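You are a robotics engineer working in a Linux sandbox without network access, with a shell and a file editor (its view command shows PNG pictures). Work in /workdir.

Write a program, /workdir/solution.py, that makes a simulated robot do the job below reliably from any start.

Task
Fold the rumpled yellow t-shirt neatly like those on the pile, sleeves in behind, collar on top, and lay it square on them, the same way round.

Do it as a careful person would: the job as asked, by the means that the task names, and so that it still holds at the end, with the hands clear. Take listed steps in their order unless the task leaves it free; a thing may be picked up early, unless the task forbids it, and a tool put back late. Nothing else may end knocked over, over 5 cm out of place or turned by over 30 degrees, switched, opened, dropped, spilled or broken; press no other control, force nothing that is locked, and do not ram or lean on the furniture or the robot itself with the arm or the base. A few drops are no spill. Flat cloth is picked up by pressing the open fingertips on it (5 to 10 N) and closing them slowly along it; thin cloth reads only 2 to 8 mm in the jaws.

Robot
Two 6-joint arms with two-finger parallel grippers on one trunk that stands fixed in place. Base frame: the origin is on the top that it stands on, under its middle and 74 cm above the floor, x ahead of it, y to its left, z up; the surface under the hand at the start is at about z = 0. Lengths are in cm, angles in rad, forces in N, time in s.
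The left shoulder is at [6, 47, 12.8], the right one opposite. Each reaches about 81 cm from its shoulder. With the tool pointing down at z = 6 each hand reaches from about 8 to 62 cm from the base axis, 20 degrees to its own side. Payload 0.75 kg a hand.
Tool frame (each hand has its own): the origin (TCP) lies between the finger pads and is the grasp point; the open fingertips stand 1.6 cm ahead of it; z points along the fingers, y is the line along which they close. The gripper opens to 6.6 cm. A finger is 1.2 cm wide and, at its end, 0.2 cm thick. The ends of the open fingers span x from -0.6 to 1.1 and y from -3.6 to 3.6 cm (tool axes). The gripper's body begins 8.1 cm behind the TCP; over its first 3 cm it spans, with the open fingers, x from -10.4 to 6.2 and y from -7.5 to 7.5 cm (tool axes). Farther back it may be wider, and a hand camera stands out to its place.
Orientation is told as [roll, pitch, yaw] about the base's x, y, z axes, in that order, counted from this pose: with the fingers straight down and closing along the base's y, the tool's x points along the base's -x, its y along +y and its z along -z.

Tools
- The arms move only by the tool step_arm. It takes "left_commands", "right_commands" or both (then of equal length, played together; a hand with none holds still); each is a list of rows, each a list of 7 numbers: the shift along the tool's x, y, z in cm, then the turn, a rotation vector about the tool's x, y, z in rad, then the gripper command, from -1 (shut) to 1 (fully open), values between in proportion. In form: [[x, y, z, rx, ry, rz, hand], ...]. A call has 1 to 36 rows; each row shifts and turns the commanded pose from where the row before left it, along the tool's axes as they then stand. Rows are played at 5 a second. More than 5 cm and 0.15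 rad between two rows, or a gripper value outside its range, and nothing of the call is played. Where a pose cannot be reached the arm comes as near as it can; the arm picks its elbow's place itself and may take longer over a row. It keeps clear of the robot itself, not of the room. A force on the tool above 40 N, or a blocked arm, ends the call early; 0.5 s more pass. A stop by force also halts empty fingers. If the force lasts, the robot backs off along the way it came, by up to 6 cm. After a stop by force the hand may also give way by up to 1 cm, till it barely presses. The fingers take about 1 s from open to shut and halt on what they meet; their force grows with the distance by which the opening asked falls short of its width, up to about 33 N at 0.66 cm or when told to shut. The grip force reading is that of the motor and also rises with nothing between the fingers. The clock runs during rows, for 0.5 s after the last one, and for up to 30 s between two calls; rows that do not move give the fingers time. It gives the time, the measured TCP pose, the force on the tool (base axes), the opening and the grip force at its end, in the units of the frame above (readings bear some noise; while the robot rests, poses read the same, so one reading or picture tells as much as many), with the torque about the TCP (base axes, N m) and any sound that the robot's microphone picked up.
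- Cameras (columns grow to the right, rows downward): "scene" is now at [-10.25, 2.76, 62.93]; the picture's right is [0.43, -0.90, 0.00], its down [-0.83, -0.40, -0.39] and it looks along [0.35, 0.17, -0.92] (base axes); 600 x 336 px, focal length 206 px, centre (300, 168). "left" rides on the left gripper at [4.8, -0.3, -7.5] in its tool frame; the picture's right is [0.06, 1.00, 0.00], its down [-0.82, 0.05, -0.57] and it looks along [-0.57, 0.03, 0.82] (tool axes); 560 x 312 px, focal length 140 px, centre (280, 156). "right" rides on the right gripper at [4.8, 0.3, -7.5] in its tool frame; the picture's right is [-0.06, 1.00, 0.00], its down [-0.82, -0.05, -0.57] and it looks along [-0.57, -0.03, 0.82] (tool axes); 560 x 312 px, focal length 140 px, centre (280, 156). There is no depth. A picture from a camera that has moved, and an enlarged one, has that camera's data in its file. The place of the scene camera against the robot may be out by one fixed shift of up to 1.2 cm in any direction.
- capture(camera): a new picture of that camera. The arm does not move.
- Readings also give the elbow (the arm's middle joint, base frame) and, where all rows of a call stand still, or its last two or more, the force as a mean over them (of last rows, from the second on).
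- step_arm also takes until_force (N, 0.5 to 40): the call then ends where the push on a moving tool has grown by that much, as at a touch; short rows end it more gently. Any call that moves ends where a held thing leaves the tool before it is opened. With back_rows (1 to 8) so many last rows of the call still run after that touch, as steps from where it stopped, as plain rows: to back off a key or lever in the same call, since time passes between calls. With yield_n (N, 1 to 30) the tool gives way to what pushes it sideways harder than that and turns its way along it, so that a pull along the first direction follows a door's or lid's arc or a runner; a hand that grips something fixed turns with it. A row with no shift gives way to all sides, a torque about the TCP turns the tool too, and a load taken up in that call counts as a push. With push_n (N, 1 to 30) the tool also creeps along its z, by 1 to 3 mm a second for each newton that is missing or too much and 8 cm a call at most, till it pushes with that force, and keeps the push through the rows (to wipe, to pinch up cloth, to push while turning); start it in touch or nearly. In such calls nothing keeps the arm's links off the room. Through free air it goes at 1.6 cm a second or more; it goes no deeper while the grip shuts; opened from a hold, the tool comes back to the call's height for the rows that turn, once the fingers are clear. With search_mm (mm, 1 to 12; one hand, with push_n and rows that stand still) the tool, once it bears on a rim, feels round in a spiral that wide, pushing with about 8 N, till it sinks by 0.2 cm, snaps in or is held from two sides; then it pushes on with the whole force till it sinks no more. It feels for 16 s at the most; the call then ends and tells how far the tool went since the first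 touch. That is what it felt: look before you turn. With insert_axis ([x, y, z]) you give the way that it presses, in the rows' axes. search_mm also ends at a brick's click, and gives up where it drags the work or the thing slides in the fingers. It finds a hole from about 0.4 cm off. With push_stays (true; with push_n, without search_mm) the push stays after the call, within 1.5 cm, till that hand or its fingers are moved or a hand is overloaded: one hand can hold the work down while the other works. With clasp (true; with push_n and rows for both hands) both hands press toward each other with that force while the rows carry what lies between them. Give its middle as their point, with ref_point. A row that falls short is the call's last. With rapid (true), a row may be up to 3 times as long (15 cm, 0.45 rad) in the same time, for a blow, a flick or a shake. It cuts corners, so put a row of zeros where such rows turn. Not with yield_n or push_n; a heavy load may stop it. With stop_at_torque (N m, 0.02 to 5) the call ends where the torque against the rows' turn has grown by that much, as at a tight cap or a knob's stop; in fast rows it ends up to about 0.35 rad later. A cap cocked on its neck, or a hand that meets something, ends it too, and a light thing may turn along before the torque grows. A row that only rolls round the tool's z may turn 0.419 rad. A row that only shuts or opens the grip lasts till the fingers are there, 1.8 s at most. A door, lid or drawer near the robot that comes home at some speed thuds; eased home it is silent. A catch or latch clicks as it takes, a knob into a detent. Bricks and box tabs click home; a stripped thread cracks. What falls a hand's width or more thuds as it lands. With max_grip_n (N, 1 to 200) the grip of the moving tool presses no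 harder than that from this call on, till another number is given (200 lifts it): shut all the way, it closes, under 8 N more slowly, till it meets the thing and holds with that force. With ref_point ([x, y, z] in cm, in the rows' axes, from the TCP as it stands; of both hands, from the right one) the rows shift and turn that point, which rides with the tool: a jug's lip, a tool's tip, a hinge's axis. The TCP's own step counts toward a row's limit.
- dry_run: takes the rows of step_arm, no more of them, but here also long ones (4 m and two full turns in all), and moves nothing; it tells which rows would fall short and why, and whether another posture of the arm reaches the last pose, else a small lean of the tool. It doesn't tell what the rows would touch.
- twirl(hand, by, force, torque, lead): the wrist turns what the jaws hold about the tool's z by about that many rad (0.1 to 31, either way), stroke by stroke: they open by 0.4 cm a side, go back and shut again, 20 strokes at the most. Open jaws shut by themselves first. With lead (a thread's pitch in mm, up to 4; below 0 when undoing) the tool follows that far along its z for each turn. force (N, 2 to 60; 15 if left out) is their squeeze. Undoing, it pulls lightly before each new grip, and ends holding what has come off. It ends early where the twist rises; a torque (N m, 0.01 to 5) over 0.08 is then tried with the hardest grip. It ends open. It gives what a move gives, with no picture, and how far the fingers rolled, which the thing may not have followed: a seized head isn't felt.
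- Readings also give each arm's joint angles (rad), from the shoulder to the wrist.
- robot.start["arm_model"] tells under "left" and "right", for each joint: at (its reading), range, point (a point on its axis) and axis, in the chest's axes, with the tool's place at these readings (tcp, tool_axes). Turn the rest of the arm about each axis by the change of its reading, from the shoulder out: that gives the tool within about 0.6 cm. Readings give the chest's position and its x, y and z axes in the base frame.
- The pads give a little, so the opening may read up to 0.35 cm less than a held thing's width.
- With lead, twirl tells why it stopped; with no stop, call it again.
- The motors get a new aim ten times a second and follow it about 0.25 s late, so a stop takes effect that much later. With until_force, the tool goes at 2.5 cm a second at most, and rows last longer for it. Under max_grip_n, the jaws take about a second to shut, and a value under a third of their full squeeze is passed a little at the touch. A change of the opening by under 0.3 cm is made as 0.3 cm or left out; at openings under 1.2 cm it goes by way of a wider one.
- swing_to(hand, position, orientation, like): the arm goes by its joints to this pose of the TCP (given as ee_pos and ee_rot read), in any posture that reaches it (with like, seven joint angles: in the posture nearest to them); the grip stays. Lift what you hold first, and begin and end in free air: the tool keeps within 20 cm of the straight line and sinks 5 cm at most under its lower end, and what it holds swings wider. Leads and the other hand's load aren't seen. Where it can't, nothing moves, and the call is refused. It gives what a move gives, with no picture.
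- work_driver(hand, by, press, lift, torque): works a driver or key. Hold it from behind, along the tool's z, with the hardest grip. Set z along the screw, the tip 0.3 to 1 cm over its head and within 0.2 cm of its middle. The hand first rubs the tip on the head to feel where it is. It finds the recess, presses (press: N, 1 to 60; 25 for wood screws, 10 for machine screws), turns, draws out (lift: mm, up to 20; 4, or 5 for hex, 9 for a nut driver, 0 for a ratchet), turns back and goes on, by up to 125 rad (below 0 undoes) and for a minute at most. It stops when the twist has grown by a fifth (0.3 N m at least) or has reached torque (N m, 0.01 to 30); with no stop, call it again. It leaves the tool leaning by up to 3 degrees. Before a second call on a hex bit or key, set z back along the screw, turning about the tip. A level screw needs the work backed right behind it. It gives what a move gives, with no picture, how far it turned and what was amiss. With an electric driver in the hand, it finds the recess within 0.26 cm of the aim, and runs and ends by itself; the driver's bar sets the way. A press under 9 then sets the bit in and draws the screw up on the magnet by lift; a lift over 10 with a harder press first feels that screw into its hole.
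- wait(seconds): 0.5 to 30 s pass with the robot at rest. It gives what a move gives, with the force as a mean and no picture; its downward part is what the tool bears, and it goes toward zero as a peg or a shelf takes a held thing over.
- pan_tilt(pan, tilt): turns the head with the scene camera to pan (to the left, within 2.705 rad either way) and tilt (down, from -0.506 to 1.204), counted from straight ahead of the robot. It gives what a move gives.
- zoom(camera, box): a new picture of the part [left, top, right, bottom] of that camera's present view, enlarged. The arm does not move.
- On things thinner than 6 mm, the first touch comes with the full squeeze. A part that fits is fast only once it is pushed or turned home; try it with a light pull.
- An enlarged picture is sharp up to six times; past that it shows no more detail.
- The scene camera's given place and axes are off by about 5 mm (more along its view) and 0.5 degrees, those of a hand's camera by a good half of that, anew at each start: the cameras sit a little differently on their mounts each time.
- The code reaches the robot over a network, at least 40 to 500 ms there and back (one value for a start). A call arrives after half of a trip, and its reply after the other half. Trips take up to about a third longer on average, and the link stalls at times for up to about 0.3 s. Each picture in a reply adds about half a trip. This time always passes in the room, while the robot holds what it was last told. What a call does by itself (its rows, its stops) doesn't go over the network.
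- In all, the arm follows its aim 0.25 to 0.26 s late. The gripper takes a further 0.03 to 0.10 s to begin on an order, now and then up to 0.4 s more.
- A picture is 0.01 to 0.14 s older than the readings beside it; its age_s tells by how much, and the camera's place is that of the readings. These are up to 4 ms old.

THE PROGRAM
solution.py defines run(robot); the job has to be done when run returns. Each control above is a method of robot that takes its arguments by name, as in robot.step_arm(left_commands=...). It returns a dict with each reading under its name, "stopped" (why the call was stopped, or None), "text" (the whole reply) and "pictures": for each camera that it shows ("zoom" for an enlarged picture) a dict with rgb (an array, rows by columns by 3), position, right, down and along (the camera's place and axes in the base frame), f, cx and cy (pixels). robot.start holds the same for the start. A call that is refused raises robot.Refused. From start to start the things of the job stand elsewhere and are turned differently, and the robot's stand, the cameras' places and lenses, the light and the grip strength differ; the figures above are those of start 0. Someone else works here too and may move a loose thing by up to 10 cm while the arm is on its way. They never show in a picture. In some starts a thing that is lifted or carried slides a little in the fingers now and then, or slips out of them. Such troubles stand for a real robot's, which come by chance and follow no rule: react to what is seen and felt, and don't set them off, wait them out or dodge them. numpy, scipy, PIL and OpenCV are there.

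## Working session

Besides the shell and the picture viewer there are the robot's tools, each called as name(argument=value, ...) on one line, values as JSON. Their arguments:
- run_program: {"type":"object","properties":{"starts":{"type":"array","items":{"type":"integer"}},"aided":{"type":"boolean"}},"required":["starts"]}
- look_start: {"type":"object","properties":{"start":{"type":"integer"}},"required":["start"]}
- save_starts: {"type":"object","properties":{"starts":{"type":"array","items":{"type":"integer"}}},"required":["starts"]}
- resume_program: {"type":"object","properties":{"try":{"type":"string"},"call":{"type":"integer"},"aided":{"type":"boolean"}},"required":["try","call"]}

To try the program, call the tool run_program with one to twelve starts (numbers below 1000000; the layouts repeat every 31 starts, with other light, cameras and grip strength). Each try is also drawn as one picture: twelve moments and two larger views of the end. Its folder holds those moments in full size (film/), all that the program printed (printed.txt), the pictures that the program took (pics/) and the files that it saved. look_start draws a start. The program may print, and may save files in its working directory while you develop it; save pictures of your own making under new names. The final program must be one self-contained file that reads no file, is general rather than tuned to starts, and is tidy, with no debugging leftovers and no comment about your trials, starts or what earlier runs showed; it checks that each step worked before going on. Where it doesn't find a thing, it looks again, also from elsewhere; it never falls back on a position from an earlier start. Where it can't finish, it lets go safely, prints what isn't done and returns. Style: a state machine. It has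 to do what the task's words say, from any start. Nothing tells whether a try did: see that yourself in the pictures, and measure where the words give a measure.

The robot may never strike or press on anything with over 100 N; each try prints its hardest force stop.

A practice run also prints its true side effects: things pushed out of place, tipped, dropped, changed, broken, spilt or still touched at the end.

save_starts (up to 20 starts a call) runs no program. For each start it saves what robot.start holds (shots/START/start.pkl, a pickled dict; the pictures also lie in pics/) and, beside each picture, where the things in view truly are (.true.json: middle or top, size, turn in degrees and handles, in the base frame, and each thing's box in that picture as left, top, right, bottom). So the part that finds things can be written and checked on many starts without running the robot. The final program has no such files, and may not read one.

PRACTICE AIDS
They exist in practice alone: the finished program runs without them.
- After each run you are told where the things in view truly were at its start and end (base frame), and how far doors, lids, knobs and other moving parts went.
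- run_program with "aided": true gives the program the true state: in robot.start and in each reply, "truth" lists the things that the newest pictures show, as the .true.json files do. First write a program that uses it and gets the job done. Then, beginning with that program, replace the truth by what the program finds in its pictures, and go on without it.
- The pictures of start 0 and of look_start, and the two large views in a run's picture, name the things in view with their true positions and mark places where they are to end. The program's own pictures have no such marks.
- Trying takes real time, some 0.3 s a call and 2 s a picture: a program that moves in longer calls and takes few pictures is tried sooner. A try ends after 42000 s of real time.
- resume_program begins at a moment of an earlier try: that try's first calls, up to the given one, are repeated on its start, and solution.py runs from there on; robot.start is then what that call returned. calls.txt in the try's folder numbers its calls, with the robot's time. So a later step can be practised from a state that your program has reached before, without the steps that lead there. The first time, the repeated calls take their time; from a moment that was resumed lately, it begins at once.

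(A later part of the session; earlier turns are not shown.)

```bash
cd /workdir; for s in 7 29 8 28 30 27; do echo == $s; cat runs/016_start$s/log.txt | tail -20; done; cat solution.py | tail -90
```

```text
== 7
(45, 5, 3.5, 1, 3, 14)
cuff [23.8  6.8] P [19.9 18.6] d [-0.9 -0.5]
down e[0.7 0.1 0.3] F[3.4 1.3 7.3] W4.91
slid e[2.3 0.5 0.3] F[12.6  8.3 13.2] W4.93
shut e[ 0.2 -0.2  0.6] F[-2.5  2.  13.6] W0.29
lifted e[-0.1  0.5 -0.8] F[-0.4 -0.3 -5.5] W0.26
== 29
(35, 5.5, 3, 2, 3, 14)
cuff [18.4  2.7] P [18.2 15.7] d [-1.  -0.2]
down e[ 0.7  0.2 -0.1] F[4.1 0.2 8.2] W5.47
slid e[ 1.8  0.3 -0.1] F[ 9.9 -1.6  7. ] W5.53
shut e[ 0.3 -0.1  0.2] F[ 1.1 -0.8  9.4] W0.36
lifted e[-0.   0.7 -1. ] F[ 0.   0.7 -5.6] W0.35
== 8
(53, 5, 4, 0.5, 3, 14)
cuff [18.6  5.2] P [19. 18.] d [-1.  -0.1]
down e[0.7 0.1 0.1] F[2.1 1.5 7.4] W4.93
slid e[2.4 0.3 0.1] F[14.6  0.9  9.6] W4.96
shut e[-0.3  0.1  0.7] F[-10.9  10.2  19.4] W0.41
lifted e[-0.   0.3 -0.8] F[-1.5  0.4 -5.5] W0.39
== 28
(3, 6, 0, 6.5, 9, 14)
cuff [19.   2.2] P [20.7 15. ] d [-1. -0.]
down e[ 0.9 -0.3  0.9] F[ 0.1  4.4 19.7] W5.99
shut e[ 1.7 -0.5  1. ] F[ 6.5 -0.9 18.3] W0.79
lifted e[ 0.3  0.6 -0.8] F[ 1.5  0.9 -5.4] W0.32
== 30
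(8, 6, 0, 6, 9, 14)
cuff [17.9 -0.8] P [20.5 12. ] d [-1.   0.1]
down e[0.6 0.1 0.4] F[ 0.2  1.7 11.5] W6.05
shut e[ 1.6 -0.4  0.8] F[ 6.  -3.8 13.5] W0.59
lifted e[ 0.3  0.7 -1.1] F[ 1.5 -0.4 -5.8] W0.58
== 27
(22, 6, 1, 4, 5, 14)
cuff [27.7  4. ] P [24.1 15.9] d [-0.9 -0.4]
down e[ 0.7 -0.   0.4] F[ 1.3  1.3 11.2] W5.97
slid e[1.6 0.3 0.4] F[7.  2.3 9.1] W6.04
shut e[ 0.8 -0.1  0.6] F[1.8 0.2 7.9] W0.23
lifted e[ 0.2  0.4 -0.8] F[ 0.4 -0.4 -5.2] W0.23

        plan, = self._cheapest([(0, (pinches, legs_from({side: pinch.point for side, pinch in pinches.items()}), 4.0))])
        self.hands.pinch(plan.starts, opening, layers=8)
        self.last_move, self.laid_in = State.LAY_ON_PILE, frame
        self.hands.carry({side: poses[:4] for side, poses in plan.legs[0].items()}, 2.5)
        planned_for = self.eyes.pile
        self.eyes.capture()
        self.eyes.find_pile(0.35)
        if self.eyes.pile.shift_from(planned_for) > 2.0:
            plan = Plan(self.eyes.pile, dict(self.arms.aim), legs_from({side: self.arms.aim[side][0] for side in SIDES}), 4.0)
            self.hands.carry(plan.legs[0], 2.8, rest=3)
        else:
            self.eyes.pile = planned_for
            self.hands.carry({side: poses[4:] for side, poses in plan.legs[0].items()}, 2.8, rest=3)
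        self.hands.lay(plan.legs[1], 2.2, exact=2)
        self._leave_on_pile()
        return State.CHECK_PILE

    def _leave_on_pile(self):
        self.hands.set_down(Pile.HEIGHT + 0.7)
        self.hands.spread_and_let_go(SIDES, self.PACKET_OPENING, self.PACKET_OPENING / 2 * self.eyes.pile.frame.v)

    def check_pile(self):
        self.hands.park()
        return State.DONE

    # ---- ending

    def _free_hands(self):
        """Sets down what hangs from the hands, opens them and takes them to their rest."""
        arms = self.arms
        arms.resync()
        holding = [side for side in SIDES if arms.holds_cloth(side) and arms.place(side)[2] > 17]
        spot = self.survey.floor.middle if self.survey is not None else None
        keeper = min(holding, key=lambda side: reach_cost(side, spot), default=None)
        for side in sorted(SIDES, key=lambda side: side == keeper):
            if side == keeper:
                with contextlib.suppress(Setback):
                    self.hands.go({side: outward(side, at_height(spot, max(arms.place(side)[2], 30)), 0.5)})
                    arms.move({side: [(at_height(spot, 9), None)]})
                arms.resync()
            self.hands.withdraw(side)

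    def recover(self):
        self._free_hands()
        return State.ASSESS if self.eyes.calibrated else State.CALIBRATE

    def done(self):
        print("The shirt lies folded on the pile.")

    def give_up(self):
        try:
            if any(self.arms.holds_cloth(side) for side in SIDES):
                self._free_hands()
        except (Setback, self.robot.Refused) as setback:
            print(f"The hands could not be cleared: {setback}")
        print("Not done: the shirt does not lie neatly folded on the pile.")


def run(robot):
    Job(robot).run()


import os, re, sys
np.set_printoptions(precision=1, suppress=True, linewidth=200)
# roll, opening, slide before shutting, slide while shutting, force, place along the outline from the cuff
VAR = {25: (45, 4, 3.5, 1, 3, 5), 21: (35, 4.5, 3, 2, 3, 5), 19: (53, 4, 4, 0.5, 3, 5), 5: (3, 5.5, 0, 6, 9, 5), 9: (8, 5.5, 0, 5.5, 9, 5), 26: (22, 5, 1, 4, 5, 5),
       7: (45, 5, 3.5, 1, 3, 14), 29: (35, 5.5, 3, 2, 3, 14), 8: (53, 5, 4, 0.5, 3, 14), 28: (3, 6, 0, 6.5, 9, 14), 30: (8, 6, 0, 6, 9, 14), 27: (22, 6, 1, 4, 5, 14)}


def run(robot):
    no = int(re.findall(r'start(\d+)', os.getcwd())[-1]); roll, w, s1, s2, force, along = VAR[no]; roll = math.radians(roll)
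    j = Job(robot); j.calibrate(); j.look(CLOTH_HEIGHT); S = j.sight.silhouette; O = S.outline; a, h = j.arms, j.hands; s = 'left'
    r = np.linalg.norm(O - S.centre, axis=1); k = min(tips_of(S), key=lambda t: -np.roll(r, 20 - t[0])[:41].mean())[0]
    k0 = k; g = max((1, -1), key=lambda g: O[(k + 16 * g) % len(O)] @ direction(heading(O[k] - S.centre) + QUARTER)); k = (k + g * 4 * along) % len(O)
    t = unit(O[(k + 8) % len(O)] - O[k - 8]); d = np.array([-t[1], t[0]]); d *= np.sign(d @ (S.centre - O[k])); P = O[k]; D = at_height(d, 0.0)
    R = turn(roll * np.cross(D, UP)); y = R @ D
    yaw = min((heading(d) + g * QUARTER for g in (1, -1)), key=lambda q: abs(wrapped(q - bearing(s, P))))
    M = at_height(P - 1.5 * d, 0.0) + (w / 2 + .15) * y; axes = R @ tool_axes(yaw, 0.0)
    ims = []; log = ['cuff %s P %s d %s' % (O[k0], P, d)]
    def snap(tag):
        ims.append(robot.capture(camera=s)['pictures'][s]['rgb'][:312, 124:436, ::-1]); ims.append(cv2.resize(j.eyes.enlarge(at_height(P, 2), 7)['rgb'][:, 132:468, ::-1], (312, 312)))
        log.append('%s e%s F%s W%.2f' % (tag, a.lag(s), np.array(a.reading[s + '_ft_force']), a.width(s)))
    try:
        h.go({s: (M + 2.6 * UP, axes)}, {s: w}); h._touch({s: M}); h._press([s], force); a.flush(); snap('down')
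        if s1: a.move({s: [(a.aim[s][0] + s1 * D, None)]}, 1.0); snap('slid')
        a.work_fingers({s: 0.0}, 7, {s: s2 * D - w / 2 * y}); a.pause([s], 1); a.flush(); snap('shut')
        a.move({s: [(a.aim[s][0] + 6 * UP, None)]}, 1.5); snap('lifted')
    except Setback as e: log.append(str(e))
    open('log.txt', 'w').write(str(VAR[no]) + '\n' + '\n'.join(log) + '\n'); cv2.imwrite('strip.png', np.hstack(ims))
```

View /workdir/runs/016_start19/strip.png

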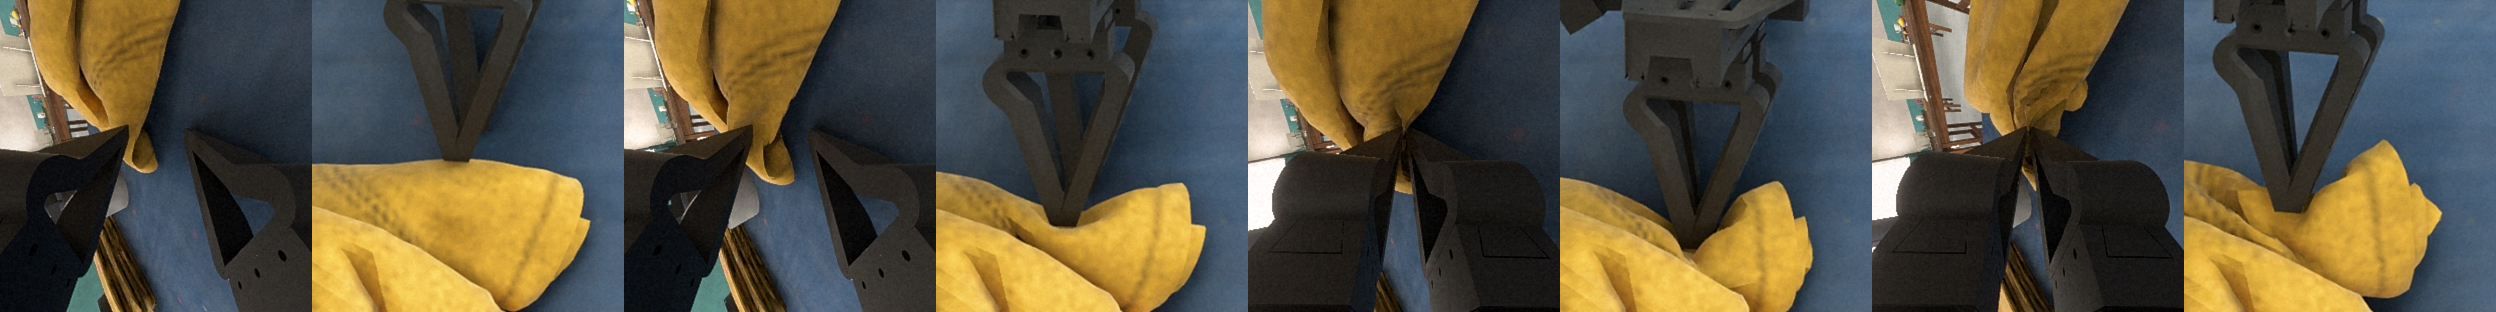

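```bash
cd /workdir; cat > /tmp/m.py <<'E'
import cv2,numpy as np,sys
rows=[]
for s in sys.argv[1].split(','):
    im=cv2.imread(f'runs/016_start{s}/strip.png')
    if im.shape[1]<2496:
        im=np.hstack([im[:,:624],np.zeros((312,624,3),np.uint8),im[:,624:]])
    im=cv2.convertScaleAbs(im,alpha=1.3)
    cv2.putText(im,s,(5,25),0,0.9,(255,255,255),2)
    rows.append(im)
cv2.imwrite(sys.argv[2],cv2.resize(np.vstack(rows),None,fx=0.8,fy=0.8,interpolation=cv2.INTER_AREA))
E
python /tmp/m.py 25,21,26,9,5 view/a.png; python /tmp/m.py 8,7,29,27,30,28 view/b.png
```

```text
(no output)
```

View /workdir/view/a.png

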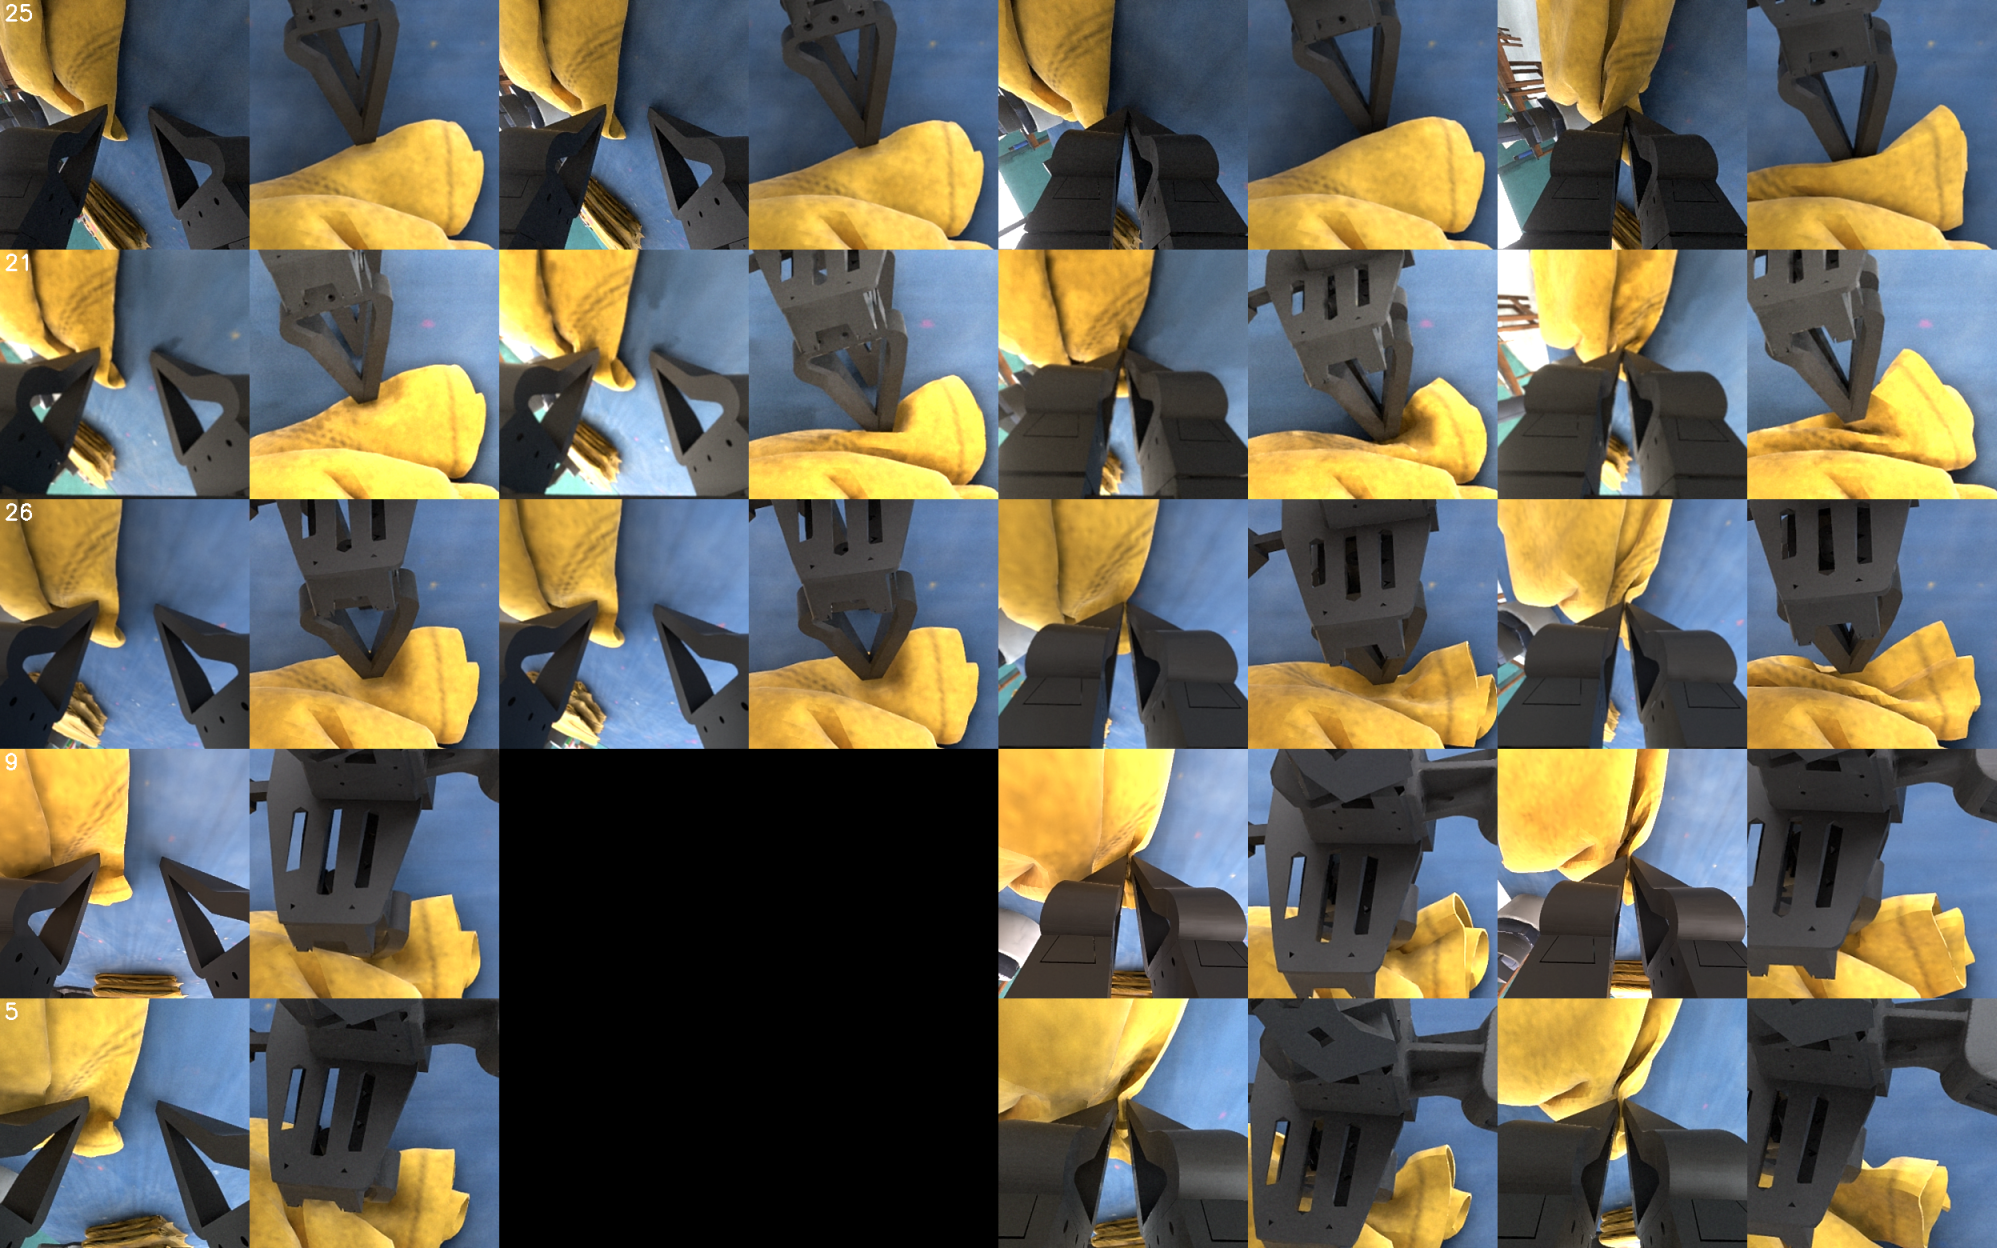

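View /workdir/view/b.png

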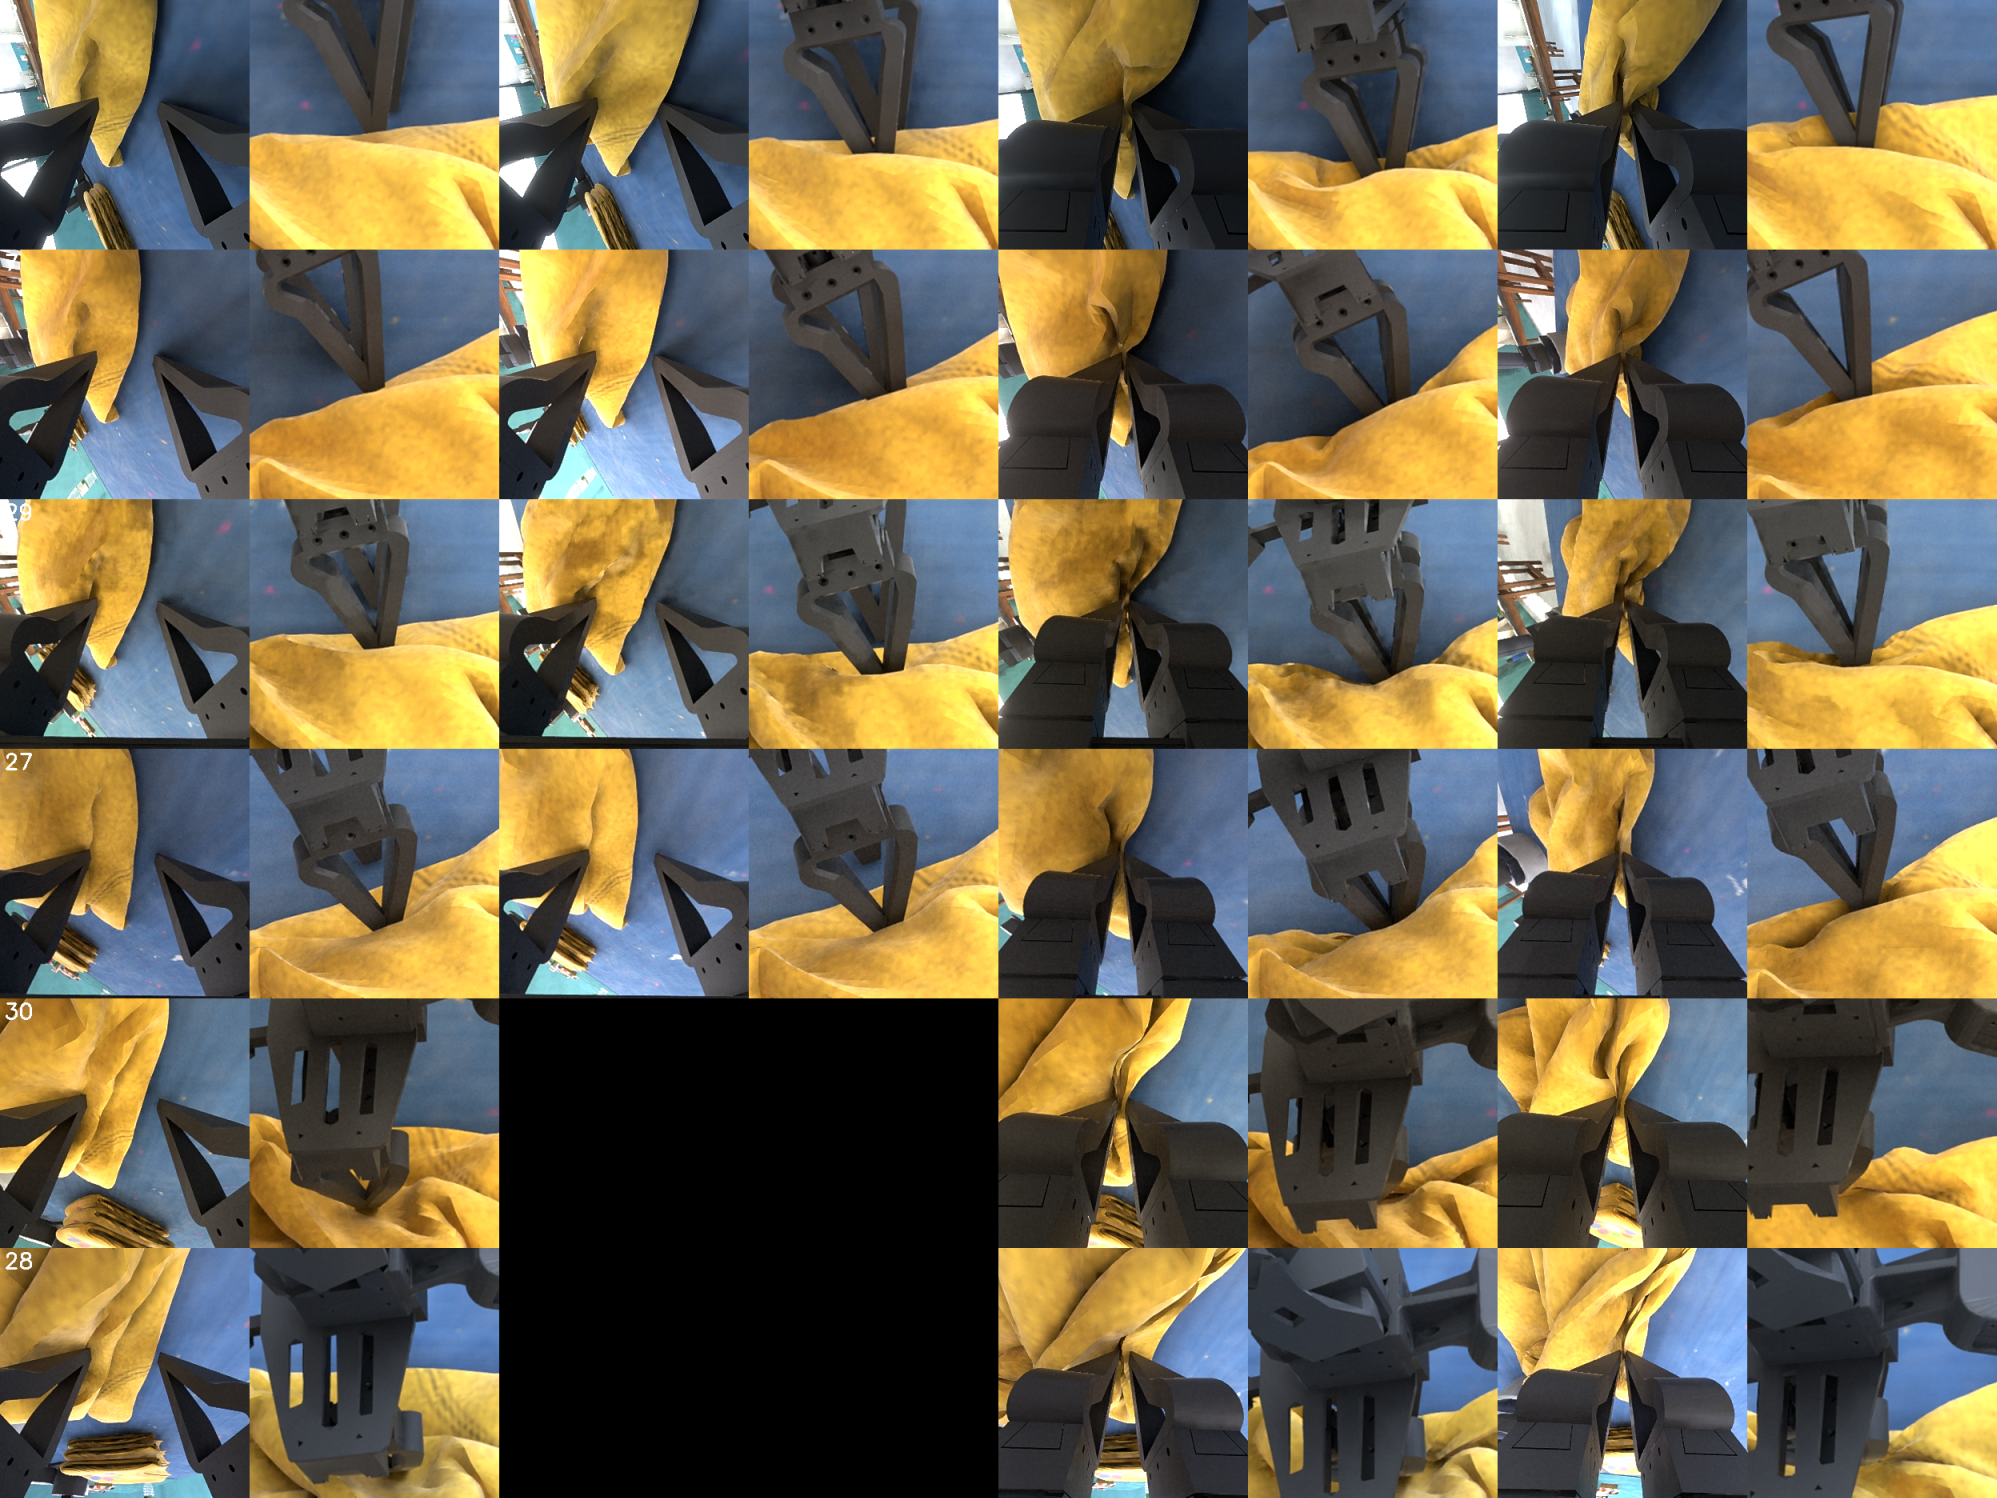

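```bash
cd /workdir; cat src/a_geometry.py src/b_motion.py
```

```text
import contextlib
import enum
import functools
import itertools
import math

import cv2
import numpy as np
from scipy.optimize import least_squares
from scipy.spatial.transform import Rotation

SIDES = ("left", "right")
OTHER = {"left": "right", "right": "left"}
SIGN = {"left": 1.0, "right": -1.0}
UP = np.array([0.0, 0.0, 1.0])
QUARTER = math.pi / 2

# The robot (cm, rad).
SHOULDER = {side: np.array([6.0, 47.0 * SIGN[side], 12.8]) for side in SIDES}
UPPER_ARM, FOREARM, HAND = 30.6, 30.0, 21.6
WRIST_REACH, WRIST_BEND, STOOP = 59.0, 2.08, 1.2
TOOL_DOWN = np.diag([-1.0, 1.0, -1.0])
FULL_OPENING = 6.6
FINGERTIP = np.array([0.25, 0.0, 1.6])
GRIPPER_HULL = np.array(
    [[6.2, 0, -7], [2.5, 7.5, -8.1], [2.5, -7.5, -8.1], [-2.5, 7.5, -8.1], [-2.5, -7.5, -8.1],
     [2.5, 0, -8.1], [2, 4, -4], [2, -4, -4], [-10.4, 2.5, -8.1], [-10.4, -2.5, -8.1],
     [-13, 0, -12], [4, 0, -14], [4, 4, -20], [4, -4, -20]]) - FINGERTIP
POST_FOOT, POST_TOP = np.array([1.0, 0.0, 0.0]), np.array([-16.0, 0.0, 52.0])
HEAD, HEAD_RADIUS = np.array([-14.0, 0.0, 61.0]), 9.0
POST_RADIUS, POST_FOOT_RADIUS, ARM_FOOT_RADIUS = 2.5, 5.0, 10.7


class Setback(Exception):
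    """A step did not work; the job looks again and goes on from what it sees."""


class OutOfReach(Setback):
    """The hands cannot do a step where the shirt lies."""


# ---------------------------------------------------------------- geometry

def unit(vector):
    vector = np.asarray(vector, float)
    return vector / (np.linalg.norm(vector, axis=-1, keepdims=True) + 1e-9)


def heading(vector):
    return math.atan2(vector[1], vector[0])


def direction(angle):
    return np.stack([np.cos(angle), np.sin(angle)], -1)


def wrapped(angle, period=2 * math.pi):
    return (angle + period / 2) % period - period / 2


def at_height(xy, z):
    xy = np.asarray(xy, float)[..., :2]
    return np.concatenate([xy, np.broadcast_to(z, xy.shape[:-1])[..., None]], -1)


def turn(rotation_vector):
    return Rotation.from_rotvec(rotation_vector).as_matrix()


def turn_between(start, end):
    """The rotation vector, in the axes of start, that leads from start to end."""
    return Rotation.from_matrix(start.T @ end).as_rotvec()


def tool_axes(yaw, tilt):
    """The tool leaning by tilt towards yaw, its fingers closing level and across yaw."""
    yaw, tilt = np.broadcast_arrays(yaw, tilt)
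    ahead, sine, cosine = at_height(direction(yaw), 0.0), np.sin(tilt)[..., None], np.cos(tilt)[..., None]
    return np.stack([-cosine * ahead - sine * UP, np.cross(UP, ahead), sine * ahead - cosine * UP], -1)


def lean_of(axes):
    """The level rotation vector by which a tool leans away from straight down."""
    return unit(np.cross(-UP, axes[:, 2])) * math.acos(np.clip(-axes[2, 2], -1, 1))


def yaw_of(axes):
    """The yaw that a tool has when it is stood upright."""
    return heading(-(turn(-lean_of(axes)) @ axes)[:, 0])


def bearing(side, point):
    return heading(np.asarray(point)[:2] - SHOULDER[side][:2])


def outward(side, point, tilt):
    """The pose at point with the tool leaning straight away from the arm's shoulder."""
    return np.asarray(point, float), tool_axes(bearing(side, point), tilt)


def give(side, point):
    """By how many cm a hand's aim has to sink for each newton that it is to press at this point."""
    return (np.linalg.norm((point - SHOULDER[side])[:2]) / 28) ** 1.8 / 28


def arm_posture(side, point, axes):
    """Shoulder-to-wrist distance, upper arm's stoop, wrist's bend and forearm's direction for poses."""
    wrist = point - HAND * axes[..., 2] - SHOULDER[side]
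    span = np.linalg.norm(wrist, axis=-1)
    inner = np.arccos(np.clip((span ** 2 + FOREARM ** 2 - UPPER_ARM ** 2) / (2 * span * FOREARM), -1, 1))
    slope = np.arctan2(np.hypot(wrist[..., 0], wrist[..., 1]), wrist[..., 2])
    forearm = at_height(unit(wrist[..., :2]) * np.sin(slope + inner)[..., None], np.cos(slope + inner))
    return span, slope - inner, np.arccos(np.clip((forearm * axes[..., 2]).sum(-1), -1, 1)), forearm


def within_reach(side, point, axes):
    """The nearest pose that the arm holds without stretching out or overbending its wrist."""
    for _ in range(400):
        span, stoop, bend, _ = arm_posture(side, point, axes)
        if span <= WRIST_REACH and stoop <= STOOP and bend <= WRIST_BEND:
            break
        away = unit(point - SHOULDER[side])
        if axes[:, 2] @ away > 0.9:
            point = point - 0.1 * away
        else:
            axes = turn(0.01 * unit(np.cross(axes[:, 2], away))) @ axes
    return point, axes


def post_distance(points):
    """The distance of points from the head and the post that carries it."""
    along = POST_TOP - POST_FOOT
    share = np.clip((points - POST_FOOT) @ along / (along @ along), 0, 1)
    return np.minimum(np.linalg.norm(points - POST_FOOT - share[..., None] * along, axis=-1) - POST_RADIUS,
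                      np.linalg.norm(points - HEAD, axis=-1) - HEAD_RADIUS)


def excess(values):
    """The squares of what lies above zero."""
    return np.maximum(values, 0) ** 2


def box_distance(local, half_size):
    """Signed distance of points from a rectangle about the origin."""
    beyond = np.abs(local) - half_size
    return np.linalg.norm(np.maximum(beyond, 0), axis=-1) + np.minimum(beyond.max(-1), 0)


class Frame:
    """Axes on the table: v runs towards a shirt's collar and u to the right of that."""

    def __init__(self, origin, angle):
        self.origin = np.asarray(origin, float)
        self.angle = float(angle)
        self.v = direction(self.angle)
        self.u = np.array([self.v[1], -self.v[0]])

    def world(self, local):
        local = np.asarray(local, float)
        return self.origin + local[..., :1] * self.u + local[..., 1:] * self.v

    def local(self, points):
        offset = np.asarray(points, float)[..., :2] - self.origin
        return np.stack([offset @ self.u, offset @ self.v], -1)

    def moved(self, local=(0.0, 0.0), twist=0.0):
        return Frame(self.world(local), self.angle + twist)


# ---------------------------------------------------------------- motion

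class Arms:
    """Moves both hands through poses, each the fingertips' place and the tool's axes in the base frame.

    Rows are queued, and flush() plays them in short calls.
    """

    ROW_SHIFT, ROW_TURN = 4.5, 0.14
    ROWS_PER_CALL, ROWS_WITH_CLOTH = 16, 9
    LARGEST_LAG, FRICTION = 5.5, 3.0

    def __init__(self, robot):
        self.robot = robot
        self.reading = robot.start
        self.rows = []
        self.aim = {side: self.pose(side) for side in SIDES}
        self.opening = {side: self.width(side) for side in SIDES}

    def pose(self, side):
        axes = Rotation.from_euler("xyz", self.reading[side + "_ee_rot"]).as_matrix() @ TOOL_DOWN
        return np.array(self.reading[side + "_ee_pos"], float) + axes @ FINGERTIP, axes

    def place(self, side):
        return self.pose(side)[0]

    def lag(self, side):
        """How far the soft joints have left a hand from its aim."""
        return self.place(side) - self.aim[side][0]

    def width(self, side):
        return float(self.reading[side + "_grip_width"])

    def push(self, side):
        """How hard a hand that has just come down presses on what is under it."""
        return self.reading[side + "_ft_force"][2] - self.FRICTION

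    def holds_cloth(self, side):
        return self.opening[side] == 0 and 0.04 < self.width(side) < 2.5

    def resync(self):
        """Starts afresh from where the hands are measured to be."""
        self.rows = []
        self.reading = self.robot.wait(seconds=0.5)
        self.aim = {side: self.pose(side) for side in SIDES}
        self.opening = {side: 0.0 if self.width(side) < 1.2 else self.width(side) for side in SIDES}

    def step(self, poses=None, openings=None):
        """Queues one row."""
        row = {}
        for side in SIDES:
            (point, axes), opening = self.aim[side], self.opening[side]
            self.aim[side] = next_point, next_axes = (poses or {}).get(side, (point, axes))
            self.opening[side] = (openings or {}).get(side, opening)
            shift = next_point - point - (next_axes - axes) @ FINGERTIP
            grip = min(2 * self.opening[side] / FULL_OPENING - 1, 1)
            command = [float(value) for value in (*(axes.T @ shift), *turn_between(axes, next_axes), grip)]
            row[side] = command, next_point, side in (poses or {}) or side in (openings or {})
        self.rows.append(row)

    def pause(self, sides, rows):
        for _ in range(rows):
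            self.step({side: self.aim[side] for side in sides})

    def work_fingers(self, openings, rows, shifts=None):
        """Queues an even change of the openings; a slight roll keeps the rows from waiting for the fingers."""
        starts = {side: (*self.aim[side], self.opening[side]) for side in openings}
        for row in range(1, rows + 1):
            roll, share = turn((0, 0, 0.004 * (row % 2))), row / rows
            self.step({side: (point + share * shifts[side] if shifts else point, axes @ roll)
                       for side, (point, axes, _) in starts.items()},
                      {side: (1 - share) * opening + share * openings[side] for side, (_, _, opening) in starts.items()})

    def flush(self):
        while self.rows:
            most = self.ROWS_WITH_CLOTH if any(0.04 < self.width(side) < 2.5 for side in SIDES) else self.ROWS_PER_CALL
            size = math.ceil(len(self.rows) / math.ceil(len(self.rows) / most))
            part, self.rows = self.rows[:size], self.rows[size:]
            sides = [side for side in SIDES if any(row[side][2] for row in part)]
            self.reading = self.robot.step_arm(**{side + "_commands": [row[side][0] for row in part] for side in sides})
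            if self.reading["stopped"]:
                raise Setback("a move was stopped: " + str(self.reading["stopped"]))
            if "out of reach" in self.reading["text"] or any(
                    np.linalg.norm(self.place(side) - part[-1][side][1]) > self.LARGEST_LAG for side in sides):
                raise Setback("a hand fell short of its pose")

    def queue(self, ways, speed=ROW_SHIFT, openings=None):
        """Queues the hands' lists of (point, axes or None) to be gone through together, at speed cm a row."""
        here = {side: self.aim[side] for side in ways}
        fine = []
        for index in range(max(map(len, ways.values()))):
            goal = {}
            for side, way in ways.items():
                point, axes = way[min(index, len(way) - 1)]
                goal[side] = np.asarray(point, float), here[side][1] if axes is None else axes
            count = 1 + int(8 * self._rows_needed(here, goal, speed))
            fine += [{side: within_reach(side, *pose) for side, pose in poses.items()}
                     for poses in self._between(here, goal, count)]
            here = goal
        for poses, following in zip(fine, fine[1:] + [None]):
            if following is None or self._rows_needed(self.aim, following, speed) > 1:
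                count = 1 + int(self._rows_needed(self.aim, poses, self.ROW_SHIFT))
                for row in self._between(self.aim, poses, count):
                    self.step(row, openings)

    def move(self, ways, speed=ROW_SHIFT, openings=None):
        self.queue(ways, speed, openings)
        self.flush()

    @staticmethod
    def _between(starts, ends, count):
        lines = {side: (*starts[side], point - starts[side][0], turn_between(starts[side][1], axes))
                 for side, (point, axes) in ends.items()}
        return [{side: (point + share * shift, axes @ turn(share * twist))
                 for side, (point, axes, shift, twist) in lines.items()} for share in np.arange(1, count + 1) / count]

    def _rows_needed(self, starts, ends, speed):
        return max(max(np.linalg.norm(point - starts[side][0]) / speed,
                       np.linalg.norm(turn_between(starts[side][1], axes)) / self.ROW_TURN)
                   for side, (point, axes) in ends.items())

    def swing(self, side, point, axes):
        """Goes to a pose by the joints, which frees a stuck arm and makes its aim exact again."""
        angles = Rotation.from_matrix(axes @ TOOL_DOWN).as_euler("xyz")
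        self.reading = self.robot.swing_to(hand=side, position=(point - axes @ FINGERTIP).tolist(),
                                           orientation=angles.tolist(), like=[0.0, -0.3, 0.0, 1.7, 0.0, 1.7, 0.0])
        self.aim[side] = (point, axes) if np.linalg.norm(self.place(side) - point) < 3 else self.pose(side)
```

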